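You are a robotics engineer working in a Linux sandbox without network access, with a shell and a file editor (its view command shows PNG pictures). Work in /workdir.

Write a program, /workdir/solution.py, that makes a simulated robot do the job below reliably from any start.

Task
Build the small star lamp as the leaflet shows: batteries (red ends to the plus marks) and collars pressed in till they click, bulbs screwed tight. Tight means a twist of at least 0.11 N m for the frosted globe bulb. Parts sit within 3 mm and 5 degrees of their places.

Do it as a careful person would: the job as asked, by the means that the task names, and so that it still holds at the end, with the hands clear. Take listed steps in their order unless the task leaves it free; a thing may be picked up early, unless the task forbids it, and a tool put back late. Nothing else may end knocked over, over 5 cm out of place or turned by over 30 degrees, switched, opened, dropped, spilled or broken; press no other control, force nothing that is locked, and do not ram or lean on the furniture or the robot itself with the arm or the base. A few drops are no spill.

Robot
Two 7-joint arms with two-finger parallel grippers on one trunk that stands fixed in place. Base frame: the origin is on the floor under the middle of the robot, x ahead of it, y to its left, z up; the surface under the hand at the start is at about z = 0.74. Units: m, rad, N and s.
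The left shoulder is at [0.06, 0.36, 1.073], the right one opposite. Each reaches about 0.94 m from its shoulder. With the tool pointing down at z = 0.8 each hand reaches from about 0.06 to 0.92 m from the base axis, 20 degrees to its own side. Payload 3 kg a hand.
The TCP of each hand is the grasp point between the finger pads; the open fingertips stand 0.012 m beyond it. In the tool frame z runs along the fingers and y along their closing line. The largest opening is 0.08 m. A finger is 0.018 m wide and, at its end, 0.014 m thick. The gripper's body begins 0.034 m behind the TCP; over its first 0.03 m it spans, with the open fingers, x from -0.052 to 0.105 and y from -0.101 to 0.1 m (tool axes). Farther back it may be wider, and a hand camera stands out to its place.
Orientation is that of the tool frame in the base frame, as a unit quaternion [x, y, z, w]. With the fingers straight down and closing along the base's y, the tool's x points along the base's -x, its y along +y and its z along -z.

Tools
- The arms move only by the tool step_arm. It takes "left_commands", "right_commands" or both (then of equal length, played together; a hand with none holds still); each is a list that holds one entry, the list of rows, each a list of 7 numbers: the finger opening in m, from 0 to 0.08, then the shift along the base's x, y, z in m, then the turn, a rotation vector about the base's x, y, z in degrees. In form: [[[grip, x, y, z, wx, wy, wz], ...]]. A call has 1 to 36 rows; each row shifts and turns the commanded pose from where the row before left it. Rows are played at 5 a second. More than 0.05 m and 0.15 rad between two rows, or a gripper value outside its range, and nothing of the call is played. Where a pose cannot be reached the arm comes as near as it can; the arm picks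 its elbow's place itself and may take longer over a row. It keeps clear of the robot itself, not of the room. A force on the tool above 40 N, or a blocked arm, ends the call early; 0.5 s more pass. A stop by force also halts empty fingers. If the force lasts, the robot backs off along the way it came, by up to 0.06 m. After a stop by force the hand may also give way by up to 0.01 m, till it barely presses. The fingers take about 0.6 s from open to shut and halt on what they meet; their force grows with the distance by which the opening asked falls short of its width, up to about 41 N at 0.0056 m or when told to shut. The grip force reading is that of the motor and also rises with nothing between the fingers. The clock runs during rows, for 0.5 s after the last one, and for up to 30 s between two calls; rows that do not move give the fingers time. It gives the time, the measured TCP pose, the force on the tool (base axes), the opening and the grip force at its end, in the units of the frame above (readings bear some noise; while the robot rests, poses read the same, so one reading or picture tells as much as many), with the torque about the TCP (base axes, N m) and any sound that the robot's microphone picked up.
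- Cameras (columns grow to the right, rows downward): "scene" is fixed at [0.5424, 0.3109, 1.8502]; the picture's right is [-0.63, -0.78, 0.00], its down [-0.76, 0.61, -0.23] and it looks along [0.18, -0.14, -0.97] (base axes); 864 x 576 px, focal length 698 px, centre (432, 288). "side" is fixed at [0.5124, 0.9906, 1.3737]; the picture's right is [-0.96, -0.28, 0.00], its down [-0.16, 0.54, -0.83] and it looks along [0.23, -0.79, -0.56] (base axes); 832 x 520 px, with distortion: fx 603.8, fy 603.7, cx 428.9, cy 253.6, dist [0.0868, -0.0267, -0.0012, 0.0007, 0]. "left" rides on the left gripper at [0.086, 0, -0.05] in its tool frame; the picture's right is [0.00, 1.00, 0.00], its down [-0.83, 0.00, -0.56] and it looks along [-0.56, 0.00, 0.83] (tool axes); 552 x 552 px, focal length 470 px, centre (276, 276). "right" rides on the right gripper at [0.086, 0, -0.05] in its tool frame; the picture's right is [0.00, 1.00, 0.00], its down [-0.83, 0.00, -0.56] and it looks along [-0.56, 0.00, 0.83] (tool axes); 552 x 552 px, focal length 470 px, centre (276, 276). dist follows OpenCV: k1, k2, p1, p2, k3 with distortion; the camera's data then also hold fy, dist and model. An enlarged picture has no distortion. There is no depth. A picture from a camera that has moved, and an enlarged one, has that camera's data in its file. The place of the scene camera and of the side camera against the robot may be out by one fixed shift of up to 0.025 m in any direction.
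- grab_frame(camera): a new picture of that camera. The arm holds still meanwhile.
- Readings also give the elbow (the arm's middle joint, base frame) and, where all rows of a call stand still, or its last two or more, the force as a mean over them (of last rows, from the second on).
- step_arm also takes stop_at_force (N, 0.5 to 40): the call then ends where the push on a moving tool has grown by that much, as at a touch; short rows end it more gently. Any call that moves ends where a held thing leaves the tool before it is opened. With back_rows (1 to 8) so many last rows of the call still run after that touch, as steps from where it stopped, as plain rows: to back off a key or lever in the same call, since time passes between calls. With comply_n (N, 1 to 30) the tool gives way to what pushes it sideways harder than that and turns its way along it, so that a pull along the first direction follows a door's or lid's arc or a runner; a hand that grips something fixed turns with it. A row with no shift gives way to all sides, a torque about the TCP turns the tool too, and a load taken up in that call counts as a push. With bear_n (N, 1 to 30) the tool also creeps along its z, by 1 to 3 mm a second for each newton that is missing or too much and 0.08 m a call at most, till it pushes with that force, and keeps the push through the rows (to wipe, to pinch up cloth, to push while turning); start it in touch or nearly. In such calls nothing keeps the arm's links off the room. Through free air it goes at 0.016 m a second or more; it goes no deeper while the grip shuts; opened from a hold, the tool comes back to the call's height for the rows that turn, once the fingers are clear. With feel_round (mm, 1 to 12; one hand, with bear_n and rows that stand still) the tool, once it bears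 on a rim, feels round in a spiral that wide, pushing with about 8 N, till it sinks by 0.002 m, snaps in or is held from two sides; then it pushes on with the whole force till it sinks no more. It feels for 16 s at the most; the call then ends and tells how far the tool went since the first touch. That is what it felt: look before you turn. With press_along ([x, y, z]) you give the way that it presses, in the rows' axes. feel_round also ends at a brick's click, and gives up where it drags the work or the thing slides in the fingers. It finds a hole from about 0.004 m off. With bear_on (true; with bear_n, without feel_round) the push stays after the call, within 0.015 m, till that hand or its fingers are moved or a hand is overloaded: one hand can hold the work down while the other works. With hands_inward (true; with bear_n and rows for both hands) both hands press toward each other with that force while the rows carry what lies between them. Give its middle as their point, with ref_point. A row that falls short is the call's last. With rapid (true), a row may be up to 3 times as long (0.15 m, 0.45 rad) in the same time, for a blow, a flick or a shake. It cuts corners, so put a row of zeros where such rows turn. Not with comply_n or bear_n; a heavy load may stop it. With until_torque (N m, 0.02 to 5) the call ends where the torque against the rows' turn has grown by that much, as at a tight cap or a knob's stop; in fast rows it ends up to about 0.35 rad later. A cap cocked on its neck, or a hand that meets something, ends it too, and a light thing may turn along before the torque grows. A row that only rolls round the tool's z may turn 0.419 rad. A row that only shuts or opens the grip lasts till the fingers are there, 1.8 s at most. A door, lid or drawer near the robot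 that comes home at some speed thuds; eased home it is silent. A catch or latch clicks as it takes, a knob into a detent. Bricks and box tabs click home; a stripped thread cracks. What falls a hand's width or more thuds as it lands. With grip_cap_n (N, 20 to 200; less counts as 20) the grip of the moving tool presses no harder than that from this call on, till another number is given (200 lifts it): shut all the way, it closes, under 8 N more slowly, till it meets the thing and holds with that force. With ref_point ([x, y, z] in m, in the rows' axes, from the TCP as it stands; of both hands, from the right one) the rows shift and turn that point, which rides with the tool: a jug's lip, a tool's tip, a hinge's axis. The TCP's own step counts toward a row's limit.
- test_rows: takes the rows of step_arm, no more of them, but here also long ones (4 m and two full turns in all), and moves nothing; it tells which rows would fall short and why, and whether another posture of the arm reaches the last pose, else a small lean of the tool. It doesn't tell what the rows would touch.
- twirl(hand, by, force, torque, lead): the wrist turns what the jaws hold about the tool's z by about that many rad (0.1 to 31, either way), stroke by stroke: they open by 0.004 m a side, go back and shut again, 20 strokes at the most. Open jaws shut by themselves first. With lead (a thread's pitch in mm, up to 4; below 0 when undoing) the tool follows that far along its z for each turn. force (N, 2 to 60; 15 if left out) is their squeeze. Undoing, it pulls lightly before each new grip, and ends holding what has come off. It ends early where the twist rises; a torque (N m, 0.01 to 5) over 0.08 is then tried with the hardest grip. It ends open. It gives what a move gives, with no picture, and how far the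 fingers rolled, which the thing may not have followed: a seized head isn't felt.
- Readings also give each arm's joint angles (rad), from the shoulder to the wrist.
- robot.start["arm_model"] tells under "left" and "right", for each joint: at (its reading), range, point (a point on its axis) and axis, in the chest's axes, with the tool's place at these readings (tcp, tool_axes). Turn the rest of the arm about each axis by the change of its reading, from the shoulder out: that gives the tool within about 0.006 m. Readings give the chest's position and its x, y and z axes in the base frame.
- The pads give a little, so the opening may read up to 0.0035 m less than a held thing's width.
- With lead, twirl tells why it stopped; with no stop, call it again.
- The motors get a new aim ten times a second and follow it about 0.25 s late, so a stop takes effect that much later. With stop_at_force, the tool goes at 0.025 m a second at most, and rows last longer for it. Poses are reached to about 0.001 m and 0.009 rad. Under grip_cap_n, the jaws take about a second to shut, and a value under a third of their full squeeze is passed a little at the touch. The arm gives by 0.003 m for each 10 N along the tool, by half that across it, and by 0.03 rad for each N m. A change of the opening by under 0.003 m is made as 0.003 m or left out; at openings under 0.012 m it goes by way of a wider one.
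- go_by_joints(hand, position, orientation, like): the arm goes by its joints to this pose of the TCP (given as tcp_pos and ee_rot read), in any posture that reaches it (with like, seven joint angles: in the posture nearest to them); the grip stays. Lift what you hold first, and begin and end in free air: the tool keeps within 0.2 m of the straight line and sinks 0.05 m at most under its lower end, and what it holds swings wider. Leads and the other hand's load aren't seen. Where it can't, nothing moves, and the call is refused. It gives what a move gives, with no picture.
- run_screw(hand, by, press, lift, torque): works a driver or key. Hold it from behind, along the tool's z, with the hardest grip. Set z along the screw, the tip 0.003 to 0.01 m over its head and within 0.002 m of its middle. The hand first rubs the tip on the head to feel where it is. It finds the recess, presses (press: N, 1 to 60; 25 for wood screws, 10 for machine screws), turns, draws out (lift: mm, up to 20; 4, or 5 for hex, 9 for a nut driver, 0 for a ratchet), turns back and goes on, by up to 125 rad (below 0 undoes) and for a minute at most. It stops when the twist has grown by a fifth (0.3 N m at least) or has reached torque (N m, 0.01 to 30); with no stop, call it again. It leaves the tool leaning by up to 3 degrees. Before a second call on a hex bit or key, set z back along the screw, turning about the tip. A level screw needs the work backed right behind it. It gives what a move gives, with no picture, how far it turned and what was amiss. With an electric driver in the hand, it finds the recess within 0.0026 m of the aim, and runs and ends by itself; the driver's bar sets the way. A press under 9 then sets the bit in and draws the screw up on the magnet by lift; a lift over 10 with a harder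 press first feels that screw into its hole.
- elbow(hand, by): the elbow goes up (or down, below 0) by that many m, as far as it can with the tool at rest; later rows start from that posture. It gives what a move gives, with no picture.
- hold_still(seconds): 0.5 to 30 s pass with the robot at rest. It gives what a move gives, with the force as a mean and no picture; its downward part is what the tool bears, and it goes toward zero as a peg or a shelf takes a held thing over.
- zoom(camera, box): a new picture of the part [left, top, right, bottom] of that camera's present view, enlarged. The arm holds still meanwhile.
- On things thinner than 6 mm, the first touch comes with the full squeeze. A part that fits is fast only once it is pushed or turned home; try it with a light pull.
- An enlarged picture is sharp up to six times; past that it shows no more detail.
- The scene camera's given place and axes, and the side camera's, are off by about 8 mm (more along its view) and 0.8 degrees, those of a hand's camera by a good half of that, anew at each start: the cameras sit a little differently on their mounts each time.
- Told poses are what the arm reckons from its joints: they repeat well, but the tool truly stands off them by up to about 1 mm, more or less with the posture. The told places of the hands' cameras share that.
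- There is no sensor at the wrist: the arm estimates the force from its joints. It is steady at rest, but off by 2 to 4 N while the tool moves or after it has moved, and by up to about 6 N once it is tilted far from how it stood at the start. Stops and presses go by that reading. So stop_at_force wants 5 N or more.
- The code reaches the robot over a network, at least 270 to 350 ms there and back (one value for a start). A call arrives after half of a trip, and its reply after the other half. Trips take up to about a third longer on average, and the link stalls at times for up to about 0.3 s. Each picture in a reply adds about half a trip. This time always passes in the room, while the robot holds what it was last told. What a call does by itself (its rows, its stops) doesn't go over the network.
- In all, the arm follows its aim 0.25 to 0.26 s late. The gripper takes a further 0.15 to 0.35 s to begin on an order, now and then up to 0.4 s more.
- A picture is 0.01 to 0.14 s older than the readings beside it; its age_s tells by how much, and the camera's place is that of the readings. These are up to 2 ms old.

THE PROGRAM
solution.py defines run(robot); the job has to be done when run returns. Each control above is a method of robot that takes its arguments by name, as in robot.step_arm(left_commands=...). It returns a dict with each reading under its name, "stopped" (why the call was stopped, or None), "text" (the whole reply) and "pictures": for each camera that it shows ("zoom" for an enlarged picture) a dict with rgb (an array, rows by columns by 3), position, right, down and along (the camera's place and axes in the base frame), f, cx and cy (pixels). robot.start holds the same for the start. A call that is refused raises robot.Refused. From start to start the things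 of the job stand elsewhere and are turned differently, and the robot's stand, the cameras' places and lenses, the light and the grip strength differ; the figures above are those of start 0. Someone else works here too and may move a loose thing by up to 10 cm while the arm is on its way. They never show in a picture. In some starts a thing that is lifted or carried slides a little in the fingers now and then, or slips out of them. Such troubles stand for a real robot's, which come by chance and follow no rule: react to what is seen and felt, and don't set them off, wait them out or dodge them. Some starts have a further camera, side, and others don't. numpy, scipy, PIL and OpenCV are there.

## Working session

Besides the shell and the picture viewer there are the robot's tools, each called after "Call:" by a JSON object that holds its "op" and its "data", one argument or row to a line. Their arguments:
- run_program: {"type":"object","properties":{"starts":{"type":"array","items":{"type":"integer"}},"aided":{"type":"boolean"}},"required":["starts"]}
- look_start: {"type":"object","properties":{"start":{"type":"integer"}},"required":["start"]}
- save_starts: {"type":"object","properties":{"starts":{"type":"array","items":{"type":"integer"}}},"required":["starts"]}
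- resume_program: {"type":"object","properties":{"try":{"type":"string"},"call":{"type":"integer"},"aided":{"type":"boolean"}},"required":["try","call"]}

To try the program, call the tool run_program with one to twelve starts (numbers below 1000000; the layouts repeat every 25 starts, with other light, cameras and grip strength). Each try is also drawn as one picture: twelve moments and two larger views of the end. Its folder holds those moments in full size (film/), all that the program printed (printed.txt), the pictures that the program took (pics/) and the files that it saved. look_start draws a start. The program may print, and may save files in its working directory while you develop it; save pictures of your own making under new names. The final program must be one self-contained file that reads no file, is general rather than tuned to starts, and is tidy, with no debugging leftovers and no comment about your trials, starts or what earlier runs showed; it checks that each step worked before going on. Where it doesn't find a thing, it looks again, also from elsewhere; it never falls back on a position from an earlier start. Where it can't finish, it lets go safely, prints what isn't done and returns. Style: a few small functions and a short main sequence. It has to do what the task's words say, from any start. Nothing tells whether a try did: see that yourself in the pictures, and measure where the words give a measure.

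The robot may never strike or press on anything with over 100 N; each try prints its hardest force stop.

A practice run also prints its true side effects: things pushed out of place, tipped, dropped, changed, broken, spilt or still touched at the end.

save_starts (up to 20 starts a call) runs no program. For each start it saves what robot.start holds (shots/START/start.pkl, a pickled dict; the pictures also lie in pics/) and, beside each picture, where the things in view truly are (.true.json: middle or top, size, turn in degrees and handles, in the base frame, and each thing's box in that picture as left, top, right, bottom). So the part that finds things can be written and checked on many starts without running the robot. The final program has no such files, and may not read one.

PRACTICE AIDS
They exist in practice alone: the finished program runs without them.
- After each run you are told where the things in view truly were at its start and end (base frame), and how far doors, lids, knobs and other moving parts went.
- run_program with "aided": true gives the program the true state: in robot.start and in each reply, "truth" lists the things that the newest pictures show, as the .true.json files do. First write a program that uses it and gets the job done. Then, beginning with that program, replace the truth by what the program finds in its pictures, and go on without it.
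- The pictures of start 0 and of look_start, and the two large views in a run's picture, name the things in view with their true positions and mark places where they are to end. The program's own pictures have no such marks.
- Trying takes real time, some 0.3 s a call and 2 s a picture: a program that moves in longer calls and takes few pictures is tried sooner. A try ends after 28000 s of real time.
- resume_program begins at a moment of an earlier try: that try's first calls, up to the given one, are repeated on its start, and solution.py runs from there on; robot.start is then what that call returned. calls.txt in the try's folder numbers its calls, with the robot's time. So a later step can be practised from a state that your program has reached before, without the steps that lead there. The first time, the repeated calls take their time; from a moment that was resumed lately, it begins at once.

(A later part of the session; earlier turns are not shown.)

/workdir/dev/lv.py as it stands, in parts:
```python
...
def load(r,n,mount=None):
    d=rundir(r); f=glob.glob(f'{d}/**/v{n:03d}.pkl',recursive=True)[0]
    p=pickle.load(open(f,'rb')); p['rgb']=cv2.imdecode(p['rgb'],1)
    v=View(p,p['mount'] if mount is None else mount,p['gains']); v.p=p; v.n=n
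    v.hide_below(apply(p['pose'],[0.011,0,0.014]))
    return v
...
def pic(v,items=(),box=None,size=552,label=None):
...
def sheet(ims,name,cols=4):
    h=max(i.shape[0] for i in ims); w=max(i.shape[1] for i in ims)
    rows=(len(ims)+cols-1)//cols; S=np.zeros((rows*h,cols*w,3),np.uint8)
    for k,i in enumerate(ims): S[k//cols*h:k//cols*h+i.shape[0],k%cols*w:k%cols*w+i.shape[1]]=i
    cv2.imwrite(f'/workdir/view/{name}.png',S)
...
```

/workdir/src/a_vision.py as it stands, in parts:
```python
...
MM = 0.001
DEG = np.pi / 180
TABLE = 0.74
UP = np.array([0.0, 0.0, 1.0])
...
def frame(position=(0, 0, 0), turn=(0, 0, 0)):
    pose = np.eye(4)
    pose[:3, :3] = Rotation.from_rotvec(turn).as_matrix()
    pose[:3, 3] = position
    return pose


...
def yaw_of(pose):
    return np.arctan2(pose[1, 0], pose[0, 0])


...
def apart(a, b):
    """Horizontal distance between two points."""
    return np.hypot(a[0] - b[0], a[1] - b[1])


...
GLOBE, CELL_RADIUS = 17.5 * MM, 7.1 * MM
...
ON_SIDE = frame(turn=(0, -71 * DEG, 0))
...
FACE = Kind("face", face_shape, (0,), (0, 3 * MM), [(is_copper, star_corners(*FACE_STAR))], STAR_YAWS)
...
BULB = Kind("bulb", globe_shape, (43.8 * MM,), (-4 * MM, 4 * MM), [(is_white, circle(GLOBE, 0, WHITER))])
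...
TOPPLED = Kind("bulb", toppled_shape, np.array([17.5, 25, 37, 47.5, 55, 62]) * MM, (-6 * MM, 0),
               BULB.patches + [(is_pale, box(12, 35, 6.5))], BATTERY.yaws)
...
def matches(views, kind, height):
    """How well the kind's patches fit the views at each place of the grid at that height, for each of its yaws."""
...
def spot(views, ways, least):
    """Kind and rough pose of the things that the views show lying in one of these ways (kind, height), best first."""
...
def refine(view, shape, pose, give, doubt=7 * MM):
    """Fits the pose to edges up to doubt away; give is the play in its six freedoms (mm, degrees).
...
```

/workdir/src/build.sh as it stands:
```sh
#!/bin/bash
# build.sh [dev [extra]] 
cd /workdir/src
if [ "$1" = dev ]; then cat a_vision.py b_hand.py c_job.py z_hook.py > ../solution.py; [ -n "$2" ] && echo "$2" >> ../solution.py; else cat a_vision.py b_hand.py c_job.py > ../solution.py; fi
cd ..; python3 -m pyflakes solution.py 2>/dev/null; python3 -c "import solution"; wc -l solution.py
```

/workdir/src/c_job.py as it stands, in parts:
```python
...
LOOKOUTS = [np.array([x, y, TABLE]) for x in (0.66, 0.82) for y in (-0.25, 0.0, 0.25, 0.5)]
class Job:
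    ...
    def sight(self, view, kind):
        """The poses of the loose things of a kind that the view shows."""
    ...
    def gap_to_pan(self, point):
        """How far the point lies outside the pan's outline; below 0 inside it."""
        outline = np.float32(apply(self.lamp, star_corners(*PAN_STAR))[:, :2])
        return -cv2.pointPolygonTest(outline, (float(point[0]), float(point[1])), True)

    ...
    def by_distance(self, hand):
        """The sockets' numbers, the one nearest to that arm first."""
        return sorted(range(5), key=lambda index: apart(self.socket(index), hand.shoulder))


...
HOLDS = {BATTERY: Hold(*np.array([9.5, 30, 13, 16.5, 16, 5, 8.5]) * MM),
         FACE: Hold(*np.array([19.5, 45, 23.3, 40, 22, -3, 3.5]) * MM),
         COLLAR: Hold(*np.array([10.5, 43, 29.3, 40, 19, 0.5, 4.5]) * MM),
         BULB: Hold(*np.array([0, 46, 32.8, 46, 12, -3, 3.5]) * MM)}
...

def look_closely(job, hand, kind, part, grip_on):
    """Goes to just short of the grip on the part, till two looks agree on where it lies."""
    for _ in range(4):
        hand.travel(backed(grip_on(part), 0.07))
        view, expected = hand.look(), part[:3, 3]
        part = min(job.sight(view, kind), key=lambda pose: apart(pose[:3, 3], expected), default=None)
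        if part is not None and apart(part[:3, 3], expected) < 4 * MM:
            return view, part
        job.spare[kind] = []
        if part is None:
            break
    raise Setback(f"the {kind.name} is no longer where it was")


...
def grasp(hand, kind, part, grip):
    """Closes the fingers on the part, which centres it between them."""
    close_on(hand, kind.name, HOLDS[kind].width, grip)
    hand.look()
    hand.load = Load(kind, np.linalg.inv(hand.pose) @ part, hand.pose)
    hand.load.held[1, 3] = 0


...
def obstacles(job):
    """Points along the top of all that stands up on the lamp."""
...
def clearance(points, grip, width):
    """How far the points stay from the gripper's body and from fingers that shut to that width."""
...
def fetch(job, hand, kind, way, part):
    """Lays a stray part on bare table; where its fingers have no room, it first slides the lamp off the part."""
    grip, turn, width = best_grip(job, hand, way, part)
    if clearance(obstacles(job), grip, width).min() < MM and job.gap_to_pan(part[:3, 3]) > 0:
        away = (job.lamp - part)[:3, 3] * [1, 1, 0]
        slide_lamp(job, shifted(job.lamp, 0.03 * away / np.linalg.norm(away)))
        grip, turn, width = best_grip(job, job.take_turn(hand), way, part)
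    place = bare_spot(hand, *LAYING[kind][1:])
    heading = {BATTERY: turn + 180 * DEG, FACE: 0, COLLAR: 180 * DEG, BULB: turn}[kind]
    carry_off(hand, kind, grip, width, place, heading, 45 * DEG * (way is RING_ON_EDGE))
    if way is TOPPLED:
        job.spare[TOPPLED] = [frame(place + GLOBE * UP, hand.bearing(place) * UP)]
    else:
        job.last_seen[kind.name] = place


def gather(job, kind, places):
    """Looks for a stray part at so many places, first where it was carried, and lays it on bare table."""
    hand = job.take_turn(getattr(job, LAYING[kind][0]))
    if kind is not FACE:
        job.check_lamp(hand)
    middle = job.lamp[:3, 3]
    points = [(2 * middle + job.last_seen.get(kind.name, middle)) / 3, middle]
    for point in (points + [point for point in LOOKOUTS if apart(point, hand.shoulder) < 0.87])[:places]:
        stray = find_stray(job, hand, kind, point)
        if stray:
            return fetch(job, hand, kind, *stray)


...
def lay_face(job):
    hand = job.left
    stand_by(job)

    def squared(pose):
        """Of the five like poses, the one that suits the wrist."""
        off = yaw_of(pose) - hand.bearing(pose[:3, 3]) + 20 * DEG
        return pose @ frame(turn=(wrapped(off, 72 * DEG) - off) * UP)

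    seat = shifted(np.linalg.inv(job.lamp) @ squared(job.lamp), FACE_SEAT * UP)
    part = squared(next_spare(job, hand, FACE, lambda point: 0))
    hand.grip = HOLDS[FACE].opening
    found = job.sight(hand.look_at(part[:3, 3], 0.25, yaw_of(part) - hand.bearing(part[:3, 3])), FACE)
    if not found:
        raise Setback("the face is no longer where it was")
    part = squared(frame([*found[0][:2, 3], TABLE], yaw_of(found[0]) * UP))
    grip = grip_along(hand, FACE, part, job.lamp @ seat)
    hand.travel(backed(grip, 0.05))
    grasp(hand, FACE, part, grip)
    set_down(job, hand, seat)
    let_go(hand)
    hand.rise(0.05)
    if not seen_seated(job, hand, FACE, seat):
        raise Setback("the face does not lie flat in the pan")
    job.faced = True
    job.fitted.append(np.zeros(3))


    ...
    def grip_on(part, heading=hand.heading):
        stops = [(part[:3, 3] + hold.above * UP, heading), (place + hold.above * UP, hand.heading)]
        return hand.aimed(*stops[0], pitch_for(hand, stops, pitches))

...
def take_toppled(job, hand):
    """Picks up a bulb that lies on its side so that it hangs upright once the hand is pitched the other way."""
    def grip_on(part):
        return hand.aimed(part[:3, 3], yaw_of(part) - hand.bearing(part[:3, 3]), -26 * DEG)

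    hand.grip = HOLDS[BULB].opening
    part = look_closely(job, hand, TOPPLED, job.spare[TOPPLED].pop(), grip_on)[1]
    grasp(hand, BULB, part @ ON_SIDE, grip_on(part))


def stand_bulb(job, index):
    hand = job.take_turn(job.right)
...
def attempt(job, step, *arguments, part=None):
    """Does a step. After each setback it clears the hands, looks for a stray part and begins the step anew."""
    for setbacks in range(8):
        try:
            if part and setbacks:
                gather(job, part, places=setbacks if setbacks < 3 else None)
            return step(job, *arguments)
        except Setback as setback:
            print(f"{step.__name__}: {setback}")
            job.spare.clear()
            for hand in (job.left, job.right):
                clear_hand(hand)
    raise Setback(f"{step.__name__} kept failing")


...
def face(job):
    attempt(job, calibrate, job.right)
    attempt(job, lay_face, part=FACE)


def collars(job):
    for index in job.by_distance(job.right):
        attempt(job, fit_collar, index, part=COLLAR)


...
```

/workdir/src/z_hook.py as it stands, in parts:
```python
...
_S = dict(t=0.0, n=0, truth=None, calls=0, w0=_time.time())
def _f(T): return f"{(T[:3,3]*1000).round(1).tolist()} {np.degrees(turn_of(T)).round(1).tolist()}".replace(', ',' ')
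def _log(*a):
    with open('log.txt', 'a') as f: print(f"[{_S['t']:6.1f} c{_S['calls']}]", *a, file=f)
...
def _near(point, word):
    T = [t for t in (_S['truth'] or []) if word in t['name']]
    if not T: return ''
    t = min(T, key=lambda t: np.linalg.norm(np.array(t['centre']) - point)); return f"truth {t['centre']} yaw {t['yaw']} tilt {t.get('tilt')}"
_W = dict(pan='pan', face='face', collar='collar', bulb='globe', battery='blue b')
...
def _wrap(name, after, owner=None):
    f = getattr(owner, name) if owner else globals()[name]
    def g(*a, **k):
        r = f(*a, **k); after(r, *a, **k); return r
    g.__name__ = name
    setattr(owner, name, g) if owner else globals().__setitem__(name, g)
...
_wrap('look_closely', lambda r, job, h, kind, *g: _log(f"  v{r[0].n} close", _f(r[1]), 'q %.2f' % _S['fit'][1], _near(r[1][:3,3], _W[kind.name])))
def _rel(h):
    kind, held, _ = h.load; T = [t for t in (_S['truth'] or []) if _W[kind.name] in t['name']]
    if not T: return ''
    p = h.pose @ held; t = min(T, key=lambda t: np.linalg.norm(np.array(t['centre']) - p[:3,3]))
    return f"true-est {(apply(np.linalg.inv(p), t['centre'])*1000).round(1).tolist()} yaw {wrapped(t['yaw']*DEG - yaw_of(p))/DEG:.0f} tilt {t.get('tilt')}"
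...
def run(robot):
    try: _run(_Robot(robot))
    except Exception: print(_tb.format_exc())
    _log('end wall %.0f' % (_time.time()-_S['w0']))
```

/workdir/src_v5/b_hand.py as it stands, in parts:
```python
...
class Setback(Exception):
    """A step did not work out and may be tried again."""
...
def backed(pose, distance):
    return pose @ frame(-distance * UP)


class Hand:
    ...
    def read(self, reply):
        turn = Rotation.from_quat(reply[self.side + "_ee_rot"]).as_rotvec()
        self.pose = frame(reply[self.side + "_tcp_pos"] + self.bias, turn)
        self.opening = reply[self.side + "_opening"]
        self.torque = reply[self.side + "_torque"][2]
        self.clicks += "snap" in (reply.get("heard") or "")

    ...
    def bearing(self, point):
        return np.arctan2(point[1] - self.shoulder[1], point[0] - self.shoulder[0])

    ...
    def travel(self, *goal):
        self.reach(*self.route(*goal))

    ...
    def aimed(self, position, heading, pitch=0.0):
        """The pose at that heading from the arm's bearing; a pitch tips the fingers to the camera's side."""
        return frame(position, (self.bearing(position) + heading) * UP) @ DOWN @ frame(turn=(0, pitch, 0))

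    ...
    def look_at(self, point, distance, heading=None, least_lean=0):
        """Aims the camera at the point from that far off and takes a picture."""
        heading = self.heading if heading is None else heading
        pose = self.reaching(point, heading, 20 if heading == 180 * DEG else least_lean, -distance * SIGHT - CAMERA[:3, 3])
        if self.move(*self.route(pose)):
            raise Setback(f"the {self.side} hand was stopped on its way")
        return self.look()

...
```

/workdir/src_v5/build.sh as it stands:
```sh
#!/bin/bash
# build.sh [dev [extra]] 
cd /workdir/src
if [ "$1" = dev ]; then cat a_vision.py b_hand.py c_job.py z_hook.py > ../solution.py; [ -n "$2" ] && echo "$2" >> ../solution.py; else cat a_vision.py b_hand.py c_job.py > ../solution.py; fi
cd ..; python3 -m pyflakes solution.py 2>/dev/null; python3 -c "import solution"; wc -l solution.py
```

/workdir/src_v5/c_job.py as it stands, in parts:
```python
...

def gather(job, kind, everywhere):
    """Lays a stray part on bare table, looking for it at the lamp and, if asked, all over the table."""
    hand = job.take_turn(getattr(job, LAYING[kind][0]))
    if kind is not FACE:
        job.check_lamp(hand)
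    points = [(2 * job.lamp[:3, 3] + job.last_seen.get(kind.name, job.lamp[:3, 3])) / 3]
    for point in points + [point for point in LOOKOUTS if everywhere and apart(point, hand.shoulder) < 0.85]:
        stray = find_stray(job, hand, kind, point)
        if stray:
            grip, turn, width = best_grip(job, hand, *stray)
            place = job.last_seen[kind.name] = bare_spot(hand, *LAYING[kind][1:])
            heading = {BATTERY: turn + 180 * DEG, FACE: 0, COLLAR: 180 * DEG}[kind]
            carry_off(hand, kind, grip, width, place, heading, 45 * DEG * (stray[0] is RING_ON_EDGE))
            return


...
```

```bash
cd /workdir; for s in 0 3 5; do echo "--- $s"; awk '/== stand_bulb/{f=1} f' runs/037_start$s/log.txt | grep "stray (\|laid\|!!!!\|DROP\|close.*757\|sight.*757.5\|settled.*\|bare" | grep -v "settled off \[-\?0\.. -\?0\.. " | cut -c9-165 | head -23; done
```

```text
--- 0
c58]   DROP at row 5 of 14
c60] !!!! setback the bulb slipped out of the fingers
c79]   v29 stray ('bulb', '[765.0 77.5 757.5] [0.0 0.0 84.0]', 'truth [0.764, 0.09, 0.754] yaw -87.0 tilt 71')
c94]   v32 bare [ 0.628 -0.212  0.74 ]
c103]   v33 laid [626.3 -212.4 771.3] [175.4 -39.8 0.4] truth [0.634, -0.21, 0.754] yaw 178.0 tilt 71
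c105] !!!! setback the bulb is no longer where it was
c174]   DROP at row 7 of 11
c176] !!!! setback the bulb slipped out of the fingers
c199] !!!! setback no bulb is to be seen
c226]   v85 stray ('bulb', '[607.5 177.5 787.5] [-0.0 -0.0 -156.0]', 'truth [0.599, 0.175, 0.785] yaw -60.0 tilt 78')
c228]   v86 bare [ 0.693 -0.27   0.74 ]
c237]   v87 laid [692.5 -270.8 767.0] [-43.9 174.3 -0.2] truth [0.715, -0.259, 0.754] yaw 105.0 tilt 71
c239] !!!! setback the bulb is no longer where it was
c287]   v110 stray ('bulb', '[622.5 -212.5 757.5] [0.0 0.0 12.0]', 'truth [0.634, -0.21, 0.754] yaw 178.0 tilt 71')
c289]   v111 bare [ 0.685 -0.147  0.74 ]
c298]   v112 laid [685.2 -147.1 764.5] [-32.9 -177.0 -0.2] truth [0.699, -0.152, 0.754] yaw 140.0 tilt 71
c300] !!!! setback the bulb is no longer where it was
c337]   v130 stray ('bulb', '[705.0 -260.0 757.5] [0.0 0.0 0.0]', 'truth [0.715, -0.259, 0.754] yaw 105.0 tilt 71')
c339]   v131 bare [ 0.625 -0.217  0.74 ]
c348]   v132 laid [624.3 -216.6 765.0] [40.1 175.4 -0.7] truth [0.632, -0.215, 0.754] yaw 115.0 tilt 71
c350] !!!! setback the bulb is no longer where it was
c387]   v150 stray ('bulb', '[622.5 -217.5 757.5] [0.0 0.0 12.0]', 'truth [0.632, -0.215, 0.754] yaw 115.0 tilt 71')
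c389]   v151 bare [ 0.69 -0.27  0.74]
--- 3
c56]   DROP at row 13 of 14
c58] !!!! setback the bulb slipped out of the fingers
c139] !!!! setback no bulb is to be seen
c157]   v60 stray ('bulb', '[660.0 197.5 787.5] [-0.0 -0.0 -144.0]', 'truth [0.651, 0.193, 0.784] yaw -59.0 tilt 71')
c159]   v61 bare [ 0.733 -0.29   0.74 ]
c168]   v62 laid [732.9 -289.2 766.1] [21.7 178.3 -0.5] truth [0.748, -0.28, 0.754] yaw 93.0 tilt 71
c170]   v63 sight bulb [[739.3, -281.3, 757.5]]
c173] !!!! setback the right hand can't reach [ 0.77  -0.281  0.82 ]
c222] !!!! setback no bulb is to be seen
c267]   v107 stray ('bulb', '[737.5 -280.0 757.5] [0.0 0.0 0.0]', 'truth [0.748, -0.28, 0.754] yaw 93.0 tilt 71')
c269]   v108 bare [ 0.673 -0.245  0.74 ]
c278]   v109 laid [673.6 -244.0 763.1] [-45.6 -173.8 0.5] truth [0.685, -0.245, 0.754] yaw 100.0 tilt 71
c280] !!!! setback the bulb is no longer where it was
c326]   v131 stray ('bulb', '[675.0 -247.5 757.5] [0.0 0.0 12.0]', 'truth [0.685, -0.245, 0.754] yaw 100.0 tilt 71')
c328]   v132 bare [ 0.75  -0.295  0.74 ]
c337]   v133 laid [750.9 -293.7 763.2] [-39.7 175.3 0.2] truth [0.759, -0.291, 0.754] yaw 92.0 tilt 71
c339]   v134 sight bulb [[750.1, -291.8, 757.5]]
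c339]   v134 close [750.1 -291.8 757.5] [0.0 0.0 20.4] q 0.13 truth [0.759, -0.291, 0.754] yaw 92.0 tilt 71
c357] !!!! setback the bulb does not stand in its socket
c438] !!!! setback no bulb is to be seen
c527] !!!! setback no bulb is to be seen
c608] !!!! setback no bulb is to be seen
--- 5
c86]   DROP at row 12 of 14
c88] !!!! setback the bulb slipped out of the fingers
c144] !!!! setback no bulb is to be seen
c174] !!!! setback no bulb is to be seen
c208]   v84 stray ('bulb', '[585.0 205.0 787.5] [-0.0 -0.0 -96.0]', 'truth [0.585, 0.196, 0.785] yaw -19.0 tilt 79')
c210]   v85 bare [ 0.663 -0.2    0.74 ]
c219]   v86 laid [663.1 -201.4 768.6] [82.5 -159.8 0.4] truth [0.684, -0.188, 0.754] yaw 108.0 tilt 71
c221]   v87 sight bulb [[675.8, -192.2, 757.5]]
c223]   v88 sight bulb [[676.2, -192.4, 757.5]]
c223]   v88 close [676.2 -192.4 757.5] [0.0 0.0 42.8] q 0.42 truth [0.684, -0.188, 0.754] yaw 108.0 tilt 71
c238] !!!! setback the right hand can't reach [0.58  0.059 0.85 ]
c257]   v100 stray ('bulb', '[615.0 97.5 795.0] [0.0 0.0 108.0]', 'truth [0.61, 0.107, 0.797] yaw -98.0 tilt 66')
c259]   v101 bare [ 0.663 -0.202  0.74 ]
c268]   v102 laid [663.2 -201.8 762.0] [-39.9 -175.3 -0.0] truth [0.672, -0.202, 0.754] yaw 159.0 tilt 71
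c270] !!!! setback the bulb is no longer where it was
c316]   v124 stray ('bulb', '[662.5 -205.0 757.5] [0.0 0.0 12.0]', 'truth [0.672, -0.202, 0.754] yaw 159.0 tilt 71')
c318]   v125 bare [ 0.8   -0.292  0.74 ]
c327]   v126 laid [800.4 -291.8 782.4] [179.1 8.4 0.7] truth [0.817, -0.28, 0.754] yaw -126.0 tilt 71
c329] !!!! setback the bulb is no longer where it was
c391]   v156 stray ('bulb', '[807.5 -277.5 757.5] [0.0 0.0 -12.0]', 'truth [0.817, -0.28, 0.754] yaw -126.0 tilt 71')
c393]   v157 bare [ 0.663 -0.2    0.74 ]
c402]   v158 laid [663.4 -199.4 763.7] [-178.3 -23.0 0.5] truth [0.672, -0.2, 0.754] yaw -101.0 tilt 71
c404] !!!! setback the bulb is no longer where it was
```

```bash
cd /workdir/dev; cat > t7.py <<'EOF'
from lv import *
ims=[]
for s,n in ((0,34),(0,88),(0,113),(3,110),(3,134),(5,88),(5,103),(5,159)):
    v=load(f'/workdir/runs/037_start{s}',n); items=[]
    sc=matches([v],TOPPLED,TABLE+GLOBE); txt=f"{sc.max():.2f}"
    for _,g in spot([v],[(TOPPLED,GLOBE)],0.15)[:1]:
        p,q=refine(v,toppled_shape,g,(10,10,0,0,0,8)); items.append((toppled_shape,p)); txt+=f" q{q:.2f}"
    ims.append(pic(v,items,size=330,label=txt))
sheet(ims,'v',4)
EOF
python3 t7.py; sed -n '/c339.*v134 close/,/does not stand/p' ../runs/037_start3/log.txt | cut -c9-190;  sed -n '/c223.*v88 close/,/reach \[/p' ../runs/037_start5/log.txt | cut -c9-260
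```

```text
c339]   v134 close [750.1 -291.8 757.5] [0.0 0.0 20.4] q 0.13 truth [0.759, -0.291, 0.754] yaw 92.0 tilt 71
c344]   v135 grasp held [-1.2 0.0 -2.1] [0.9 134.8 1.4] bias [ 0.4 -1.  -0.8] op 0.0329 true-est [-0.6, -1.7, -9.0] yaw 72 tilt 71
c346]   v136 hold change [-0.0 0.3 2.1] [-0.0 -0.0 0.0] op 0.0329 q 0.91  true-est [-1.2, -4.4, -8.4] yaw 85 tilt 18
c346]   v136 lamp [670.3 142.5 740.0] [0.0 0.0 -0.7] q 0.96
c348]   v137 hold change [0.0 0.3 2.1] [-0.0 0.0 0.0] op 0.0329 q 0.89  true-est [-2.0, -3.8, -8.2] yaw 85 tilt 17
c349]      r [12] [0.6122, 0.1021, 0.8201] f [-3.2, -5.4, 11.1] tq 0.12 op 0.0329   
c349]   set down off [-0.6 1.0 3.1] [-0.2 0.4 -0.3]
c350]      r [15] [0.612, 0.1022, 0.8202] f [-0.3, -3.4, 0.8] tq 0.22 op 0.0329 STOP  
c351]      r [15] [0.6108, 0.1021, 0.8201] f [-0.4, -3.6, 0.7] tq 0.11 op 0.0329 STOP  
c352]      r [15] [0.611, 0.1028, 0.8202] f [-3.3, -7.3, 13.8] tq 0.11 op 0.0329   
c352]   settled off [-0.1 -0.3 3.2] [-0.3 0.4 0.3]
c355]   v138 bulb 3 height None off [ 3.1 -3.1 67. ] q 0.19 truth [0.692, 0.074, 0.806] yaw -76.0 tilt 0
c357]   v139 lamp [671.0 143.0 740.2] [0.0 0.0 -0.7] q 0.99
c357]   v139 bulb 3 height None off [-4.9 -1.5 80.8] q 0.39 truth [0.692, 0.074, 0.806] yaw -76.0 tilt 0
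c357] !!!! setback the bulb does not stand in its socket
c223]   v88 close [676.2 -192.4 757.5] [0.0 0.0 42.8] q 0.42 truth [0.684, -0.188, 0.754] yaw 108.0 tilt 71
c227]   v89 grasp held [-0.1 0.0 -0.1] [0.0 134.6 -0.2] bias [-0.4  0.7 -0.2] op 0.0327 true-est [-0.2, -2.6, -10.1] yaw 65 tilt 71
c229]   v90 hold change [0.0 0.1 -0.8] [0.0 0.0 0.0] op 0.0327 q 0.79  true-est [-0.7, -3.0, -11.2] yaw 58 tilt 15
c229]   v90 lamp [673.7 142.9 740.1] [0.0 0.0 -2.4] q 0.96
c231]   v91 hold change [0.0 0.1 -0.7] [0.0 -0.0 0.0] op 0.0327 q 0.79  true-est [-0.5, -2.9, -11.0] yaw 58 tilt 16
c232]      r [12] [0.6127, 0.1015, 0.823] f [2.3, -2.7, -0.1] tq 0.3 op 0.0327 STOP  
c233]      r [8, 4, [0, 0, -1]] [0.6093, 0.1106, 0.8091] f [1.6, -0.2, 3.9] tq 0.25 op 0.0327 it sank and bears again, or is held from two sides; the commanded pose is now the measured one  
c233]   set down off [-3.6 -9.2 -7.8] [-1.4 0.5 -0.4]
c234]      r [15] [0.6125, 0.1014, 0.8116] f [2.7, 0.9, -0.6] tq 0.16 op 0.0327   
c234]   settled off [-0.3 0.0 -5.4] [0.1 0.1 -0.2]
c236]      r [] [0.5955, 0.0771, 0.8335] f [1.7, 0.0, 1.0] tq 0.09 op 0.0455   ['right hand out of reach, approached as far as the arm can: row 2 (row 2: joint 6 at its end (1 is at the shoulder); shor']
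c237]      r [] [0.592, 0.0727, 0.8386] f [0.6, -1.0, 1.4] tq 0.05 op 0.0455   ['right hand out of reach, approached as far as the arm can: row 1 (row 1: joint 6 at its end (1 is at the shoulder); shor']
c238]      r [] [0.5892, 0.0694, 0.8419] f [1.2, 0.6, 2.4] tq 0.04 op 0.0455   ['right hand out of reach, approached as far as the arm can: row 1 (row 1: joint 6 at its end (1 is at the shoulder); shor']
c238] !!!! setback the right hand can't reach [0.58  0.059 0.85 ]
```

View /workdir/view/v.png

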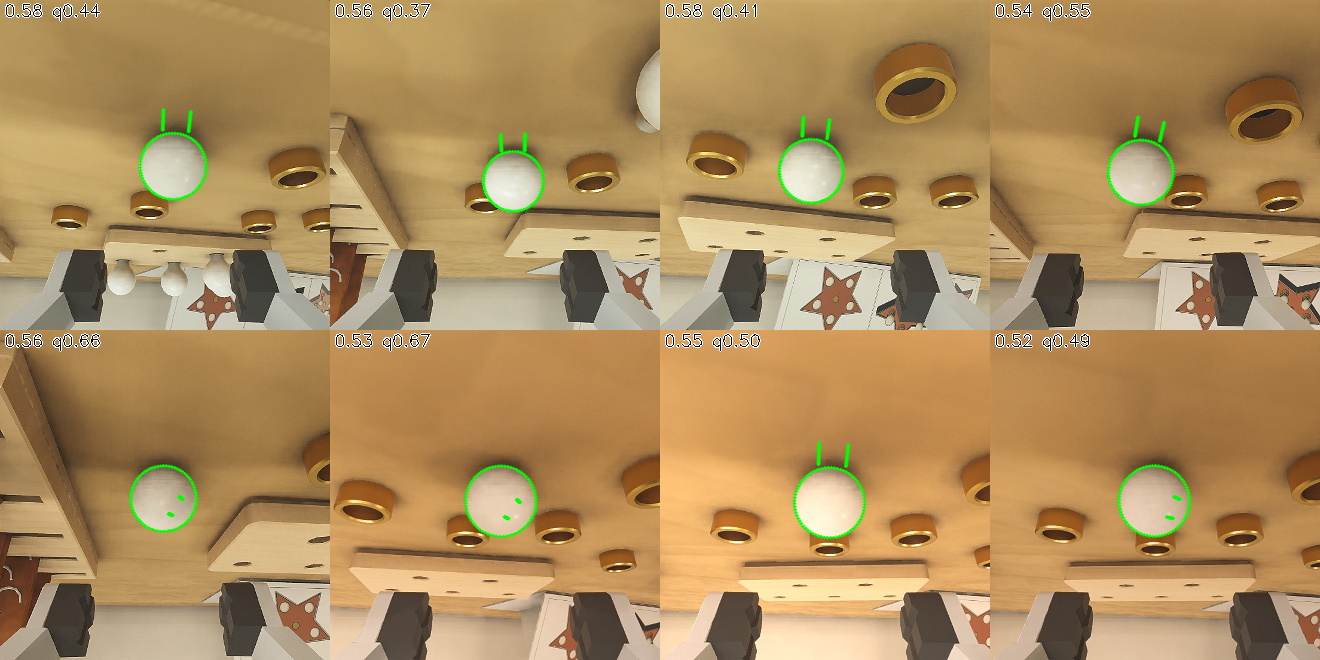

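```bash
cd /workdir/src; python3 - <<'EOF'
def rep(a,b):
    global s
    assert s.count(a)==1,(s.count(a),a); s=s.replace(a,b)
s=open('c_job.py').read()
rep('''    def grip_on(part):
        return hand.aimed(part[:3, 3], yaw_of(part) - hand.bearing(part[:3, 3]), -26 * DEG)

    hand.grip = HOLDS[BULB].opening
    part = look_closely(job, hand, TOPPLED, job.spare[TOPPLED].pop(), grip_on)[1]
    grasp(hand, BULB, part @ ON_SIDE, grip_on(part))
''','''    hand.grip = HOLDS[BULB].opening
    part = look_over(job, hand, TOPPLED, job.spare[TOPPLED].pop(), 0.17)
    grip = hand.aimed(part[:3, 3], yaw_of(part) - hand.bearing(part[:3, 3]), -26 * DEG)
    hand.travel(backed(grip, 0.05))
    grasp(hand, BULB, part @ ON_SIDE, grip)
''')
rep('''def look_closely(job''','''def look_over(job, hand, kind, part, distance, heading=None):
    """Measures the part anew, from that far above it."""
    found = job.sight(hand.look_at(part[:3, 3], distance, heading), kind)
    if not found:
        raise Setback(f"the {kind.name} is no longer where it was")
    return min(found, key=lambda pose: apart(pose[:3, 3], part[:3, 3]))


def look_closely(job''')
rep('''    found = job.sight(hand.look_at(part[:3, 3], 0.25, yaw_of(part) - hand.bearing(part[:3, 3])), FACE)
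    if not found:
        raise Setback("the face is no longer where it was")
    part = squared(frame([*found[0][:2, 3], TABLE], yaw_of(found[0]) * UP))
''','''    part = look_over(job, hand, FACE, part, 0.25, yaw_of(part) - hand.bearing(part[:3, 3]))
    part = squared(frame([*part[:2, 3], TABLE], yaw_of(part) * UP))
''')
rep('''    if clearance(obstacles(job), grip, width).min() < MM and job.gap_to_pan(part[:3, 3]) > 0:''',
'''    if clearance(obstacles(job), grip, width).min() < MM and job.gap_to_pan(part[:3, 3]) > 0 and not job.bulbs:''')
rep('''def gather(job, kind, places):
    """Looks for a stray part at so many places, first where it was carried, and lays it on bare table."""''','''def gather(job, kind, everywhere):
    """Lays a stray part on bare table, looking for it at the lamp and, if asked, all over the table."""''')
rep('''    for point in (points + [point for point in LOOKOUTS if apart(point, hand.shoulder) < 0.87])[:places]:''',
'''    for point in points + [point for point in LOOKOUTS if everywhere and apart(point, hand.shoulder) < 0.87]:''')
rep('places=setbacks if setbacks < 3 else None','everywhere=setbacks > 1')
open('c_job.py','w').write(s)
s=open('z_hook.py').read()
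rep("def _rel(h):","_wrap('look_over', lambda r, job, h, kind, *g: _log(f\"  v{_S['n']} over\", _f(r), _near(r[:3,3], _W[kind.name])))\ndef _rel(h):")
open('z_hook.py','w').write(s)
EOF
cd ..; cat > dev/e6.py <<'EOF'
def _run(robot):
    job = Job(robot); attempt(job, find_pan); face(job); collars(job); attempt(job, draw_near)
    _S.update(span=(0.25, 0.8), peek=1, maxfail=_S.get('fails', 0) + 6)
    import os
    s = int(os.getcwd().split('start')[-1]) if 'start' in os.getcwd() else 0
    for k, index in enumerate(job.by_distance(job.right)[::-1]):
        _S['drops'] = dict(bulb=int(k in (s % 3, 3 + s % 2)))
        attempt(job, stand_bulb, index, part=BULB)
EOF
sed -i 's/except Exception: print(_tb.format_exc())/except Exception as e: print(e if "dev:" in str(e) else _tb.format_exc())/' src/z_hook.py; src/build.sh dev "$(cat dev/e6.py)"
```

```text
1457 solution.py
```

Call:
{"op": "run_program", "data": {
  "starts": [0,1,2,3,4,5],
  "aided": true
}}

```text
start 0: the program ran to its end; ended at 617 s after 323 calls; force stops 0; side effects: none; picture: runs/038_start0/film.png
truly, at the start (base frame, m): black star pan middle [0.774, 0.147, 0.762], turned -96.0 degrees; copper star face middle [0.763, 0.485, 0.753], turned -68.0 degrees; blue battery middle [0.598, -0.039, 0.753], turned -92.0 degrees; blue battery middle [0.639, -0.041, 0.753], turned -91.0 degrees; brass collar middle [0.708, -0.045, 0.747], turned -114.0 degrees; brass collar middle [0.727, -0.098, 0.747], turned -84.0 degrees; brass collar middle [0.711, -0.206, 0.747], turned -89.0 degrees; brass collar middle [0.628, -0.132, 0.747], turned -114.0 degrees; brass collar middle [0.76, -0.269, 0.747], turned -68.0 degrees; frosted globe bulb middle [0.876, -0.069, 0.773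], turned -89.0 degrees; frosted globe bulb middle [0.877, -0.137, 0.773], turned -89.0 degrees; frosted globe bulb middle [0.878, -0.205, 0.773], turned -89.0 degrees; frosted globe bulb middle [0.812, -0.104, 0.773], turned -89.0 degrees; frosted globe bulb middle [0.813, -0.172, 0.773], turned -89.0 degrees; gingerbread fence middle [0.699, -0.397, 0.77], turned -90.0 degrees; flat-topped fir biscuit middle [0.749, -0.402, 0.785], turned -90.0 degrees
truly, at the end (base frame, m): black star pan middle [0.682, 0.144, 0.762], turned -90.0 degrees; copper star face middle [0.681, 0.144, 0.779], turned -90.0 degrees; blue battery middle [0.597, -0.039, 0.753], turned -92.0 degrees; blue battery middle [0.638, -0.041, 0.754], turned -98.0 degrees; brass collar middle [0.61, 0.1, 0.777], turned -97.0 degrees; brass collar middle [0.693, 0.074, 0.777], turned -68.0 degrees; brass collar middle [0.743, 0.144, 0.777], turned -66.0 degrees; brass collar middle [0.609, 0.187, 0.777], turned -86.0 degrees; brass collar middle [0.692, 0.214, 0.777], turned -33.0 degrees; frosted globe bulb middle [0.61, 0.1, 0.806], turned -69.0 degrees; frosted globe bulb middle [0.693, 0.074, 0.806], turned -92.0 degrees; frosted globe bulb middle [0.609, 0.187, 0.806], turned -55.0 degrees; frosted globe bulb middle [0.743, 0.144, 0.806], turned -71.0 degrees; frosted globe bulb middle [0.692, 0.214, 0.806], turned 112.0 degrees; battery rest middle [0.617, -0.039, 0.744], turned -93.0 degrees; bulb stand middle [0.845, -0.138, 0.75], turned -89.0 degrees
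fit_collar: the fingers missed the collar
stand_bulb: the bulb slipped out of the fingers
stand_bulb: the bulb slipped out of the fingers

start 1: the program ran to its end; ended at 626 s after 302 calls; force stops 4, the hardest at 40 N; side effects: sl bulb4 is still touched; picture: runs/038_start1/film.png
truly, at the start (base frame, m): black star pan middle [0.786, 0.146, 0.762], turned -77.0 degrees; copper star face middle [0.807, 0.482, 0.753], turned -108.0 degrees; blue battery middle [0.63, -0.057, 0.753], turned -109.0 degrees; blue battery middle [0.669, -0.07, 0.753], turned -109.0 degrees; brass collar middle [0.736, -0.078, 0.747], turned -90.0 degrees; brass collar middle [0.719, -0.125, 0.747], turned -94.0 degrees; brass collar middle [0.707, -0.223, 0.747], turned -82.0 degrees; brass collar middle [0.662, -0.14, 0.747], turned -87.0 degrees; brass collar middle [0.606, -0.193, 0.747], turned -109.0 degrees; frosted globe bulb middle [0.869, -0.071, 0.773], turned -90.0 degrees; frosted globe bulb middle [0.869, -0.139, 0.773], turned -90.0 degrees; frosted globe bulb middle [0.869, -0.207, 0.773], turned -90.0 degrees; frosted globe bulb middle [0.805, -0.105, 0.773], turned -90.0 degrees; frosted globe bulb middle [0.805, -0.173, 0.773], turned -90.0 degrees; battery rest middle [0.65, -0.063, 0.744], turned -109.0 degrees; gingerbread fence middle [0.699, -0.397, 0.77], turned -90.0 degrees
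truly, at the end (base frame, m): black star pan middle [0.674, 0.148, 0.762], turned -82.0 degrees; copper star face middle [0.667, 0.135, 0.779], turned -154.0 degrees; blue battery middle [0.63, -0.057, 0.753], turned -109.0 degrees; blue battery middle [0.669, -0.07, 0.753], turned -109.0 degrees; brass collar middle [0.675, 0.219, 0.777], turned -67.0 degrees; brass collar middle [0.608, 0.095, 0.777], turned -84.0 degrees; brass collar middle [0.694, 0.08, 0.777], turned -58.0 degrees; brass collar middle [0.597, 0.182, 0.777], turned -72.0 degrees; brass collar middle [0.735, 0.156, 0.777], turned -91.0 degrees; frosted globe bulb middle [0.869, -0.071, 0.773], turned -90.0 degrees; frosted globe bulb middle [0.869, -0.139, 0.773], turned -90.0 degrees; frosted globe bulb middle [0.869, -0.207, 0.773], turned -90.0 degrees; frosted globe bulb middle [0.798, 0.14, 0.754], turned 25.0 degrees; frosted globe bulb middle [0.735, 0.156, 0.806], turned -64.0 degrees; battery rest middle [0.65, -0.063, 0.744], turned -109.0 degrees; bulb stand middle [0.837, -0.139, 0.75], turned -90.0 degrees
stand_bulb: the bulb slipped out of the fingers
stand_bulb: the right hand was stopped on its way
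stand_bulb: the fingers missed the bulb
stand_bulb: the fingers missed the bulb
stand_bulb: the right hand was stopped on its way
stand_bulb: the right hand was stopped on its way
dev: too many setbacks

start 2: the program ran to its end; ended at 1219 s after 534 calls; force stops 0; side effects: none; picture: runs/038_start2/film.png
truly, at the start (base frame, m): black star pan middle [0.711, 0.135, 0.762], turned -81.0 degrees; copper star face middle [0.784, 0.467, 0.753], turned -94.0 degrees; blue battery middle [0.613, -0.071, 0.753], turned -94.0 degrees; blue battery middle [0.654, -0.074, 0.753], turned -94.0 degrees; brass collar middle [0.716, -0.046, 0.747], turned -86.0 degrees; brass collar middle [0.746, -0.114, 0.747], turned -128.0 degrees; brass collar middle [0.704, -0.233, 0.747], turned -102.0 degrees; brass collar middle [0.597, -0.157, 0.747], turned -108.0 degrees; brass collar middle [0.726, -0.172, 0.747], turned -110.0 degrees; frosted globe bulb middle [0.892, -0.109, 0.773], turned -85.0 degrees; frosted globe bulb middle [0.897, -0.177, 0.773], turned -85.0 degrees; frosted globe bulb middle [0.903, -0.245, 0.773], turned -85.0 degrees; frosted globe bulb middle [0.831, -0.148, 0.773], turned -85.0 degrees; frosted globe bulb middle [0.836, -0.216, 0.773], turned -85.0 degrees; gingerbread fence middle [0.699, -0.397, 0.77], turned -90.0 degrees; battery rest middle [0.634, -0.072, 0.744], turned -94.0 degrees
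truly, at the end (base frame, m): black star pan middle [0.675, 0.146, 0.762], turned -85.0 degrees; copper star face middle [0.666, 0.134, 0.779], turned -157.0 degrees; blue battery middle [0.613, -0.071, 0.753], turned -94.0 degrees; blue battery middle [0.654, -0.074, 0.753], turned -94.0 degrees; brass collar middle [0.607, 0.096, 0.777], turned -78.0 degrees; brass collar middle [0.599, 0.183, 0.777], turned -109.0 degrees; brass collar middle [0.736, 0.151, 0.777], turned -75.0 degrees; brass collar middle [0.691, 0.077, 0.777], turned -100.0 degrees; brass collar middle [0.678, 0.217, 0.777], turned -83.0 degrees; frosted globe bulb middle [0.599, 0.183, 0.806], turned -106.0 degrees; frosted globe bulb middle [0.691, 0.077, 0.806], turned -63.0 degrees; frosted globe bulb middle [0.736, -0.075, 0.733], turned 80.0 degrees; frosted globe bulb middle [0.678, 0.217, 0.806], turned -57.0 degrees; frosted globe bulb middle [0.736, 0.151, 0.806], turned -60.0 degrees; battery rest middle [0.634, -0.072, 0.744], turned -94.0 degrees
stand_bulb: the bulb slipped out of the fingers
stand_bulb: the bulb slipped out of the fingers
stand_bulb: no bulb is to be seen
stand_bulb: no bulb is to be seen
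stand_bulb: no bulb is to be seen
stand_bulb: no bulb is to be seen
dev: too many setbacks

start 3: the program ran to its end; ended at 1392 s after 607 calls; force stops 0; side effects: sl bulb0 on the floor; picture: runs/038_start3/film.png
truly, at the start (base frame, m): black star pan middle [0.751, 0.132, 0.762], turned -91.0 degrees; copper star face middle [0.697, 0.434, 0.753], turned -90.0 degrees; blue battery middle [0.634, -0.071, 0.753], turned -82.0 degrees; blue battery middle [0.675, -0.065, 0.753], turned -82.0 degrees; brass collar middle [0.727, -0.038, 0.747], turned -80.0 degrees; brass collar middle [0.717, -0.136, 0.747], turned -89.0 degrees; brass collar middle [0.721, -0.207, 0.747], turned -97.0 degrees; brass collar middle [0.645, -0.137, 0.747], turned -78.0 degrees; brass collar middle [0.631, -0.198, 0.747], turned -93.0 degrees; frosted globe bulb middle [0.862, -0.074, 0.773], turned -91.0 degrees; frosted globe bulb middle [0.861, -0.142, 0.773], turned -91.0 degrees; frosted globe bulb middle [0.86, -0.21, 0.773], turned -91.0 degrees; frosted globe bulb middle [0.798, -0.107, 0.773], turned -91.0 degrees; frosted globe bulb middle [0.797, -0.175, 0.773], turned -91.0 degrees; gingerbread fence middle [0.699, -0.397, 0.77], turned -90.0 degrees; flat-topped fir biscuit middle [0.749, -0.402, 0.785], turned -90.0 degrees
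truly, at the end (base frame, m): black star pan middle [0.675, 0.147, 0.762], turned -86.0 degrees; copper star face middle [0.666, 0.134, 0.779], turned -158.0 degrees; blue battery middle [0.634, -0.071, 0.753], turned -82.0 degrees; blue battery middle [0.675, -0.065, 0.753], turned -82.0 degrees; brass collar middle [0.606, 0.098, 0.777], turned -65.0 degrees; brass collar middle [0.691, 0.077, 0.777], turned -71.0 degrees; brass collar middle [0.736, 0.151, 0.777], turned -72.0 degrees; brass collar middle [0.6, 0.185, 0.777], turned -53.0 degrees; brass collar middle [0.68, 0.218, 0.777], turned -65.0 degrees; frosted globe bulb middle [0.08, -0.59, 0.014], turned -89.0 degrees; frosted globe bulb middle [0.6, 0.185, 0.806], turned -61.0 degrees; frosted globe bulb middle [0.691, 0.077, 0.806], turned -67.0 degrees; frosted globe bulb middle [0.68, 0.218, 0.806], turned -67.0 degrees; frosted globe bulb middle [0.736, 0.151, 0.806], turned 63.0 degrees; battery rest middle [0.654, -0.068, 0.744], turned -82.0 degrees
stand_bulb: the bulb slipped out of the fingers
stand_bulb: the bulb slipped out of the fingers
stand_bulb: no bulb is to be seen
stand_bulb: no bulb is to be seen
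stand_bulb: no bulb is to be seen
stand_bulb: no bulb is to be seen
dev: too many setbacks

start 4: the program ran to its end; ended at 1418 s after 586 calls; force stops 0; side effects: none; picture: runs/038_start4/film.png
truly, at the start (base frame, m): black star pan middle [0.792, 0.129, 0.762], turned -92.0 degrees; copper star face middle [0.711, 0.479, 0.753], turned -85.0 degrees; blue battery middle [0.617, -0.067, 0.753], turned -87.0 degrees; blue battery middle [0.659, -0.065, 0.753], turned -87.0 degrees; brass collar middle [0.726, -0.063, 0.747], turned -92.0 degrees; brass collar middle [0.724, -0.129, 0.747], turned -58.0 degrees; brass collar middle [0.737, -0.214, 0.747], turned -105.0 degrees; brass collar middle [0.647, -0.148, 0.747], turned -86.0 degrees; brass collar middle [0.668, -0.198, 0.747], turned -82.0 degrees; frosted globe bulb middle [0.881, -0.093, 0.773], turned -89.0 degrees; frosted globe bulb middle [0.882, -0.161, 0.773], turned -89.0 degrees; frosted globe bulb middle [0.883, -0.229, 0.773], turned -89.0 degrees; frosted globe bulb middle [0.817, -0.128, 0.773], turned -89.0 degrees; frosted globe bulb middle [0.818, -0.196, 0.773], turned -89.0 degrees; gingerbread fence middle [0.699, -0.397, 0.77], turned -90.0 degrees; battery rest middle [0.638, -0.065, 0.744], turned -87.0 degrees
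truly, at the end (base frame, m): black star pan middle [0.676, 0.147, 0.762], turned -85.0 degrees; copper star face middle [0.674, 0.147, 0.779], turned -85.0 degrees; blue battery middle [0.617, -0.067, 0.753], turned -87.0 degrees; blue battery middle [0.659, -0.065, 0.753], turned -87.0 degrees; brass collar middle [0.607, 0.097, 0.777], turned -69.0 degrees; brass collar middle [0.692, 0.078, 0.777], turned -40.0 degrees; brass collar middle [0.679, 0.218, 0.777], turned -74.0 degrees; brass collar middle [0.599, 0.184, 0.777], turned -31.0 degrees; brass collar middle [0.737, 0.152, 0.777], turned -59.0 degrees; frosted globe bulb middle [0.94, 0.043, 0.755], turned -66.0 degrees; frosted globe bulb middle [0.692, 0.078, 0.806], turned -68.0 degrees; frosted globe bulb middle [0.679, 0.218, 0.806], turned -55.0 degrees; frosted globe bulb middle [0.941, 0.148, 0.754], turned 179.0 degrees; frosted globe bulb middle [0.737, 0.152, 0.806], turned -64.0 degrees; battery rest middle [0.638, -0.065, 0.744], turned -87.0 degrees
stand_bulb: the bulb slipped out of the fingers
stand_bulb: the bulb slipped out of the fingers
stand_bulb: no bulb is to be seen
stand_bulb: no bulb is to be seen
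stand_bulb: no bulb is to be seen
stand_bulb: no bulb is to be seen
dev: too many setbacks

start 5: the program ran to its end; ended at 627 s after 308 calls; force stops 0; side effects: none; picture: runs/038_start5/film.png
truly, at the start (base frame, m): black star pan middle [0.747, 0.162, 0.762], turned -90.0 degrees; copper star face middle [0.757, 0.477, 0.753], turned -88.0 degrees; blue battery middle [0.617, -0.033, 0.753], turned -94.0 degrees; blue battery middle [0.658, -0.035, 0.753], turned -93.0 degrees; brass collar middle [0.743, -0.028, 0.747], turned -75.0 degrees; brass collar middle [0.708, -0.129, 0.747], turned -86.0 degrees; brass collar middle [0.745, -0.18, 0.747], turned -87.0 degrees; brass collar middle [0.638, -0.122, 0.747], turned -55.0 degrees; brass collar middle [0.733, -0.25, 0.747], turned -59.0 degrees; frosted globe bulb middle [0.875, -0.068, 0.773], turned -72.0 degrees; frosted globe bulb middle [0.895, -0.133, 0.773], turned -72.0 degrees; frosted globe bulb middle [0.916, -0.198, 0.773], turned -72.0 degrees; frosted globe bulb middle [0.824, -0.12, 0.773], turned -72.0 degrees; frosted globe bulb middle [0.845, -0.185, 0.773], turned -72.0 degrees; gingerbread fence middle [0.699, -0.397, 0.77], turned -90.0 degrees; flat-topped fir biscuit middle [0.749, -0.402, 0.785], turned -90.0 degrees
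truly, at the end (base frame, m): black star pan middle [0.675, 0.145, 0.762], turned -85.0 degrees; copper star face middle [0.666, 0.133, 0.779], turned -157.0 degrees; blue battery middle [0.617, -0.033, 0.753], turned -94.0 degrees; blue battery middle [0.658, -0.035, 0.753], turned -93.0 degrees; brass collar middle [0.606, 0.096, 0.777], turned -59.0 degrees; brass collar middle [0.599, 0.183, 0.777], turned -58.0 degrees; brass collar middle [0.736, 0.151, 0.777], turned -64.0 degrees; brass collar middle [0.691, 0.076, 0.777], turned -39.0 degrees; brass collar middle [0.679, 0.216, 0.777], turned -26.0 degrees; frosted globe bulb middle [0.875, 0.153, 0.754], turned -144.0 degrees; frosted globe bulb middle [0.895, -0.133, 0.773], turned -72.0 degrees; frosted globe bulb middle [0.916, -0.198, 0.773], turned -72.0 degrees; frosted globe bulb middle [0.736, 0.151, 0.806], turned -53.0 degrees; frosted globe bulb middle [0.679, 0.216, 0.806], turned -42.0 degrees; leaflet middle [1.015, 0.221, 0.873], turned -93.0 degrees; battery rest middle [0.638, -0.033, 0.744], turned -93.0 degrees
stand_bulb: the bulb slipped out of the fingers
stand_bulb: the right hand can't reach [0.84  0.14  0.805]
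stand_bulb: the right hand can't reach [0.84  0.14  0.805]
stand_bulb: the right hand can't reach [0.84  0.14  0.805]
stand_bulb: the right hand can't reach [0.84  0.14  0.805]
stand_bulb: the right hand can't reach [0.84  0.14  0.805]
dev: too many setbacks
```

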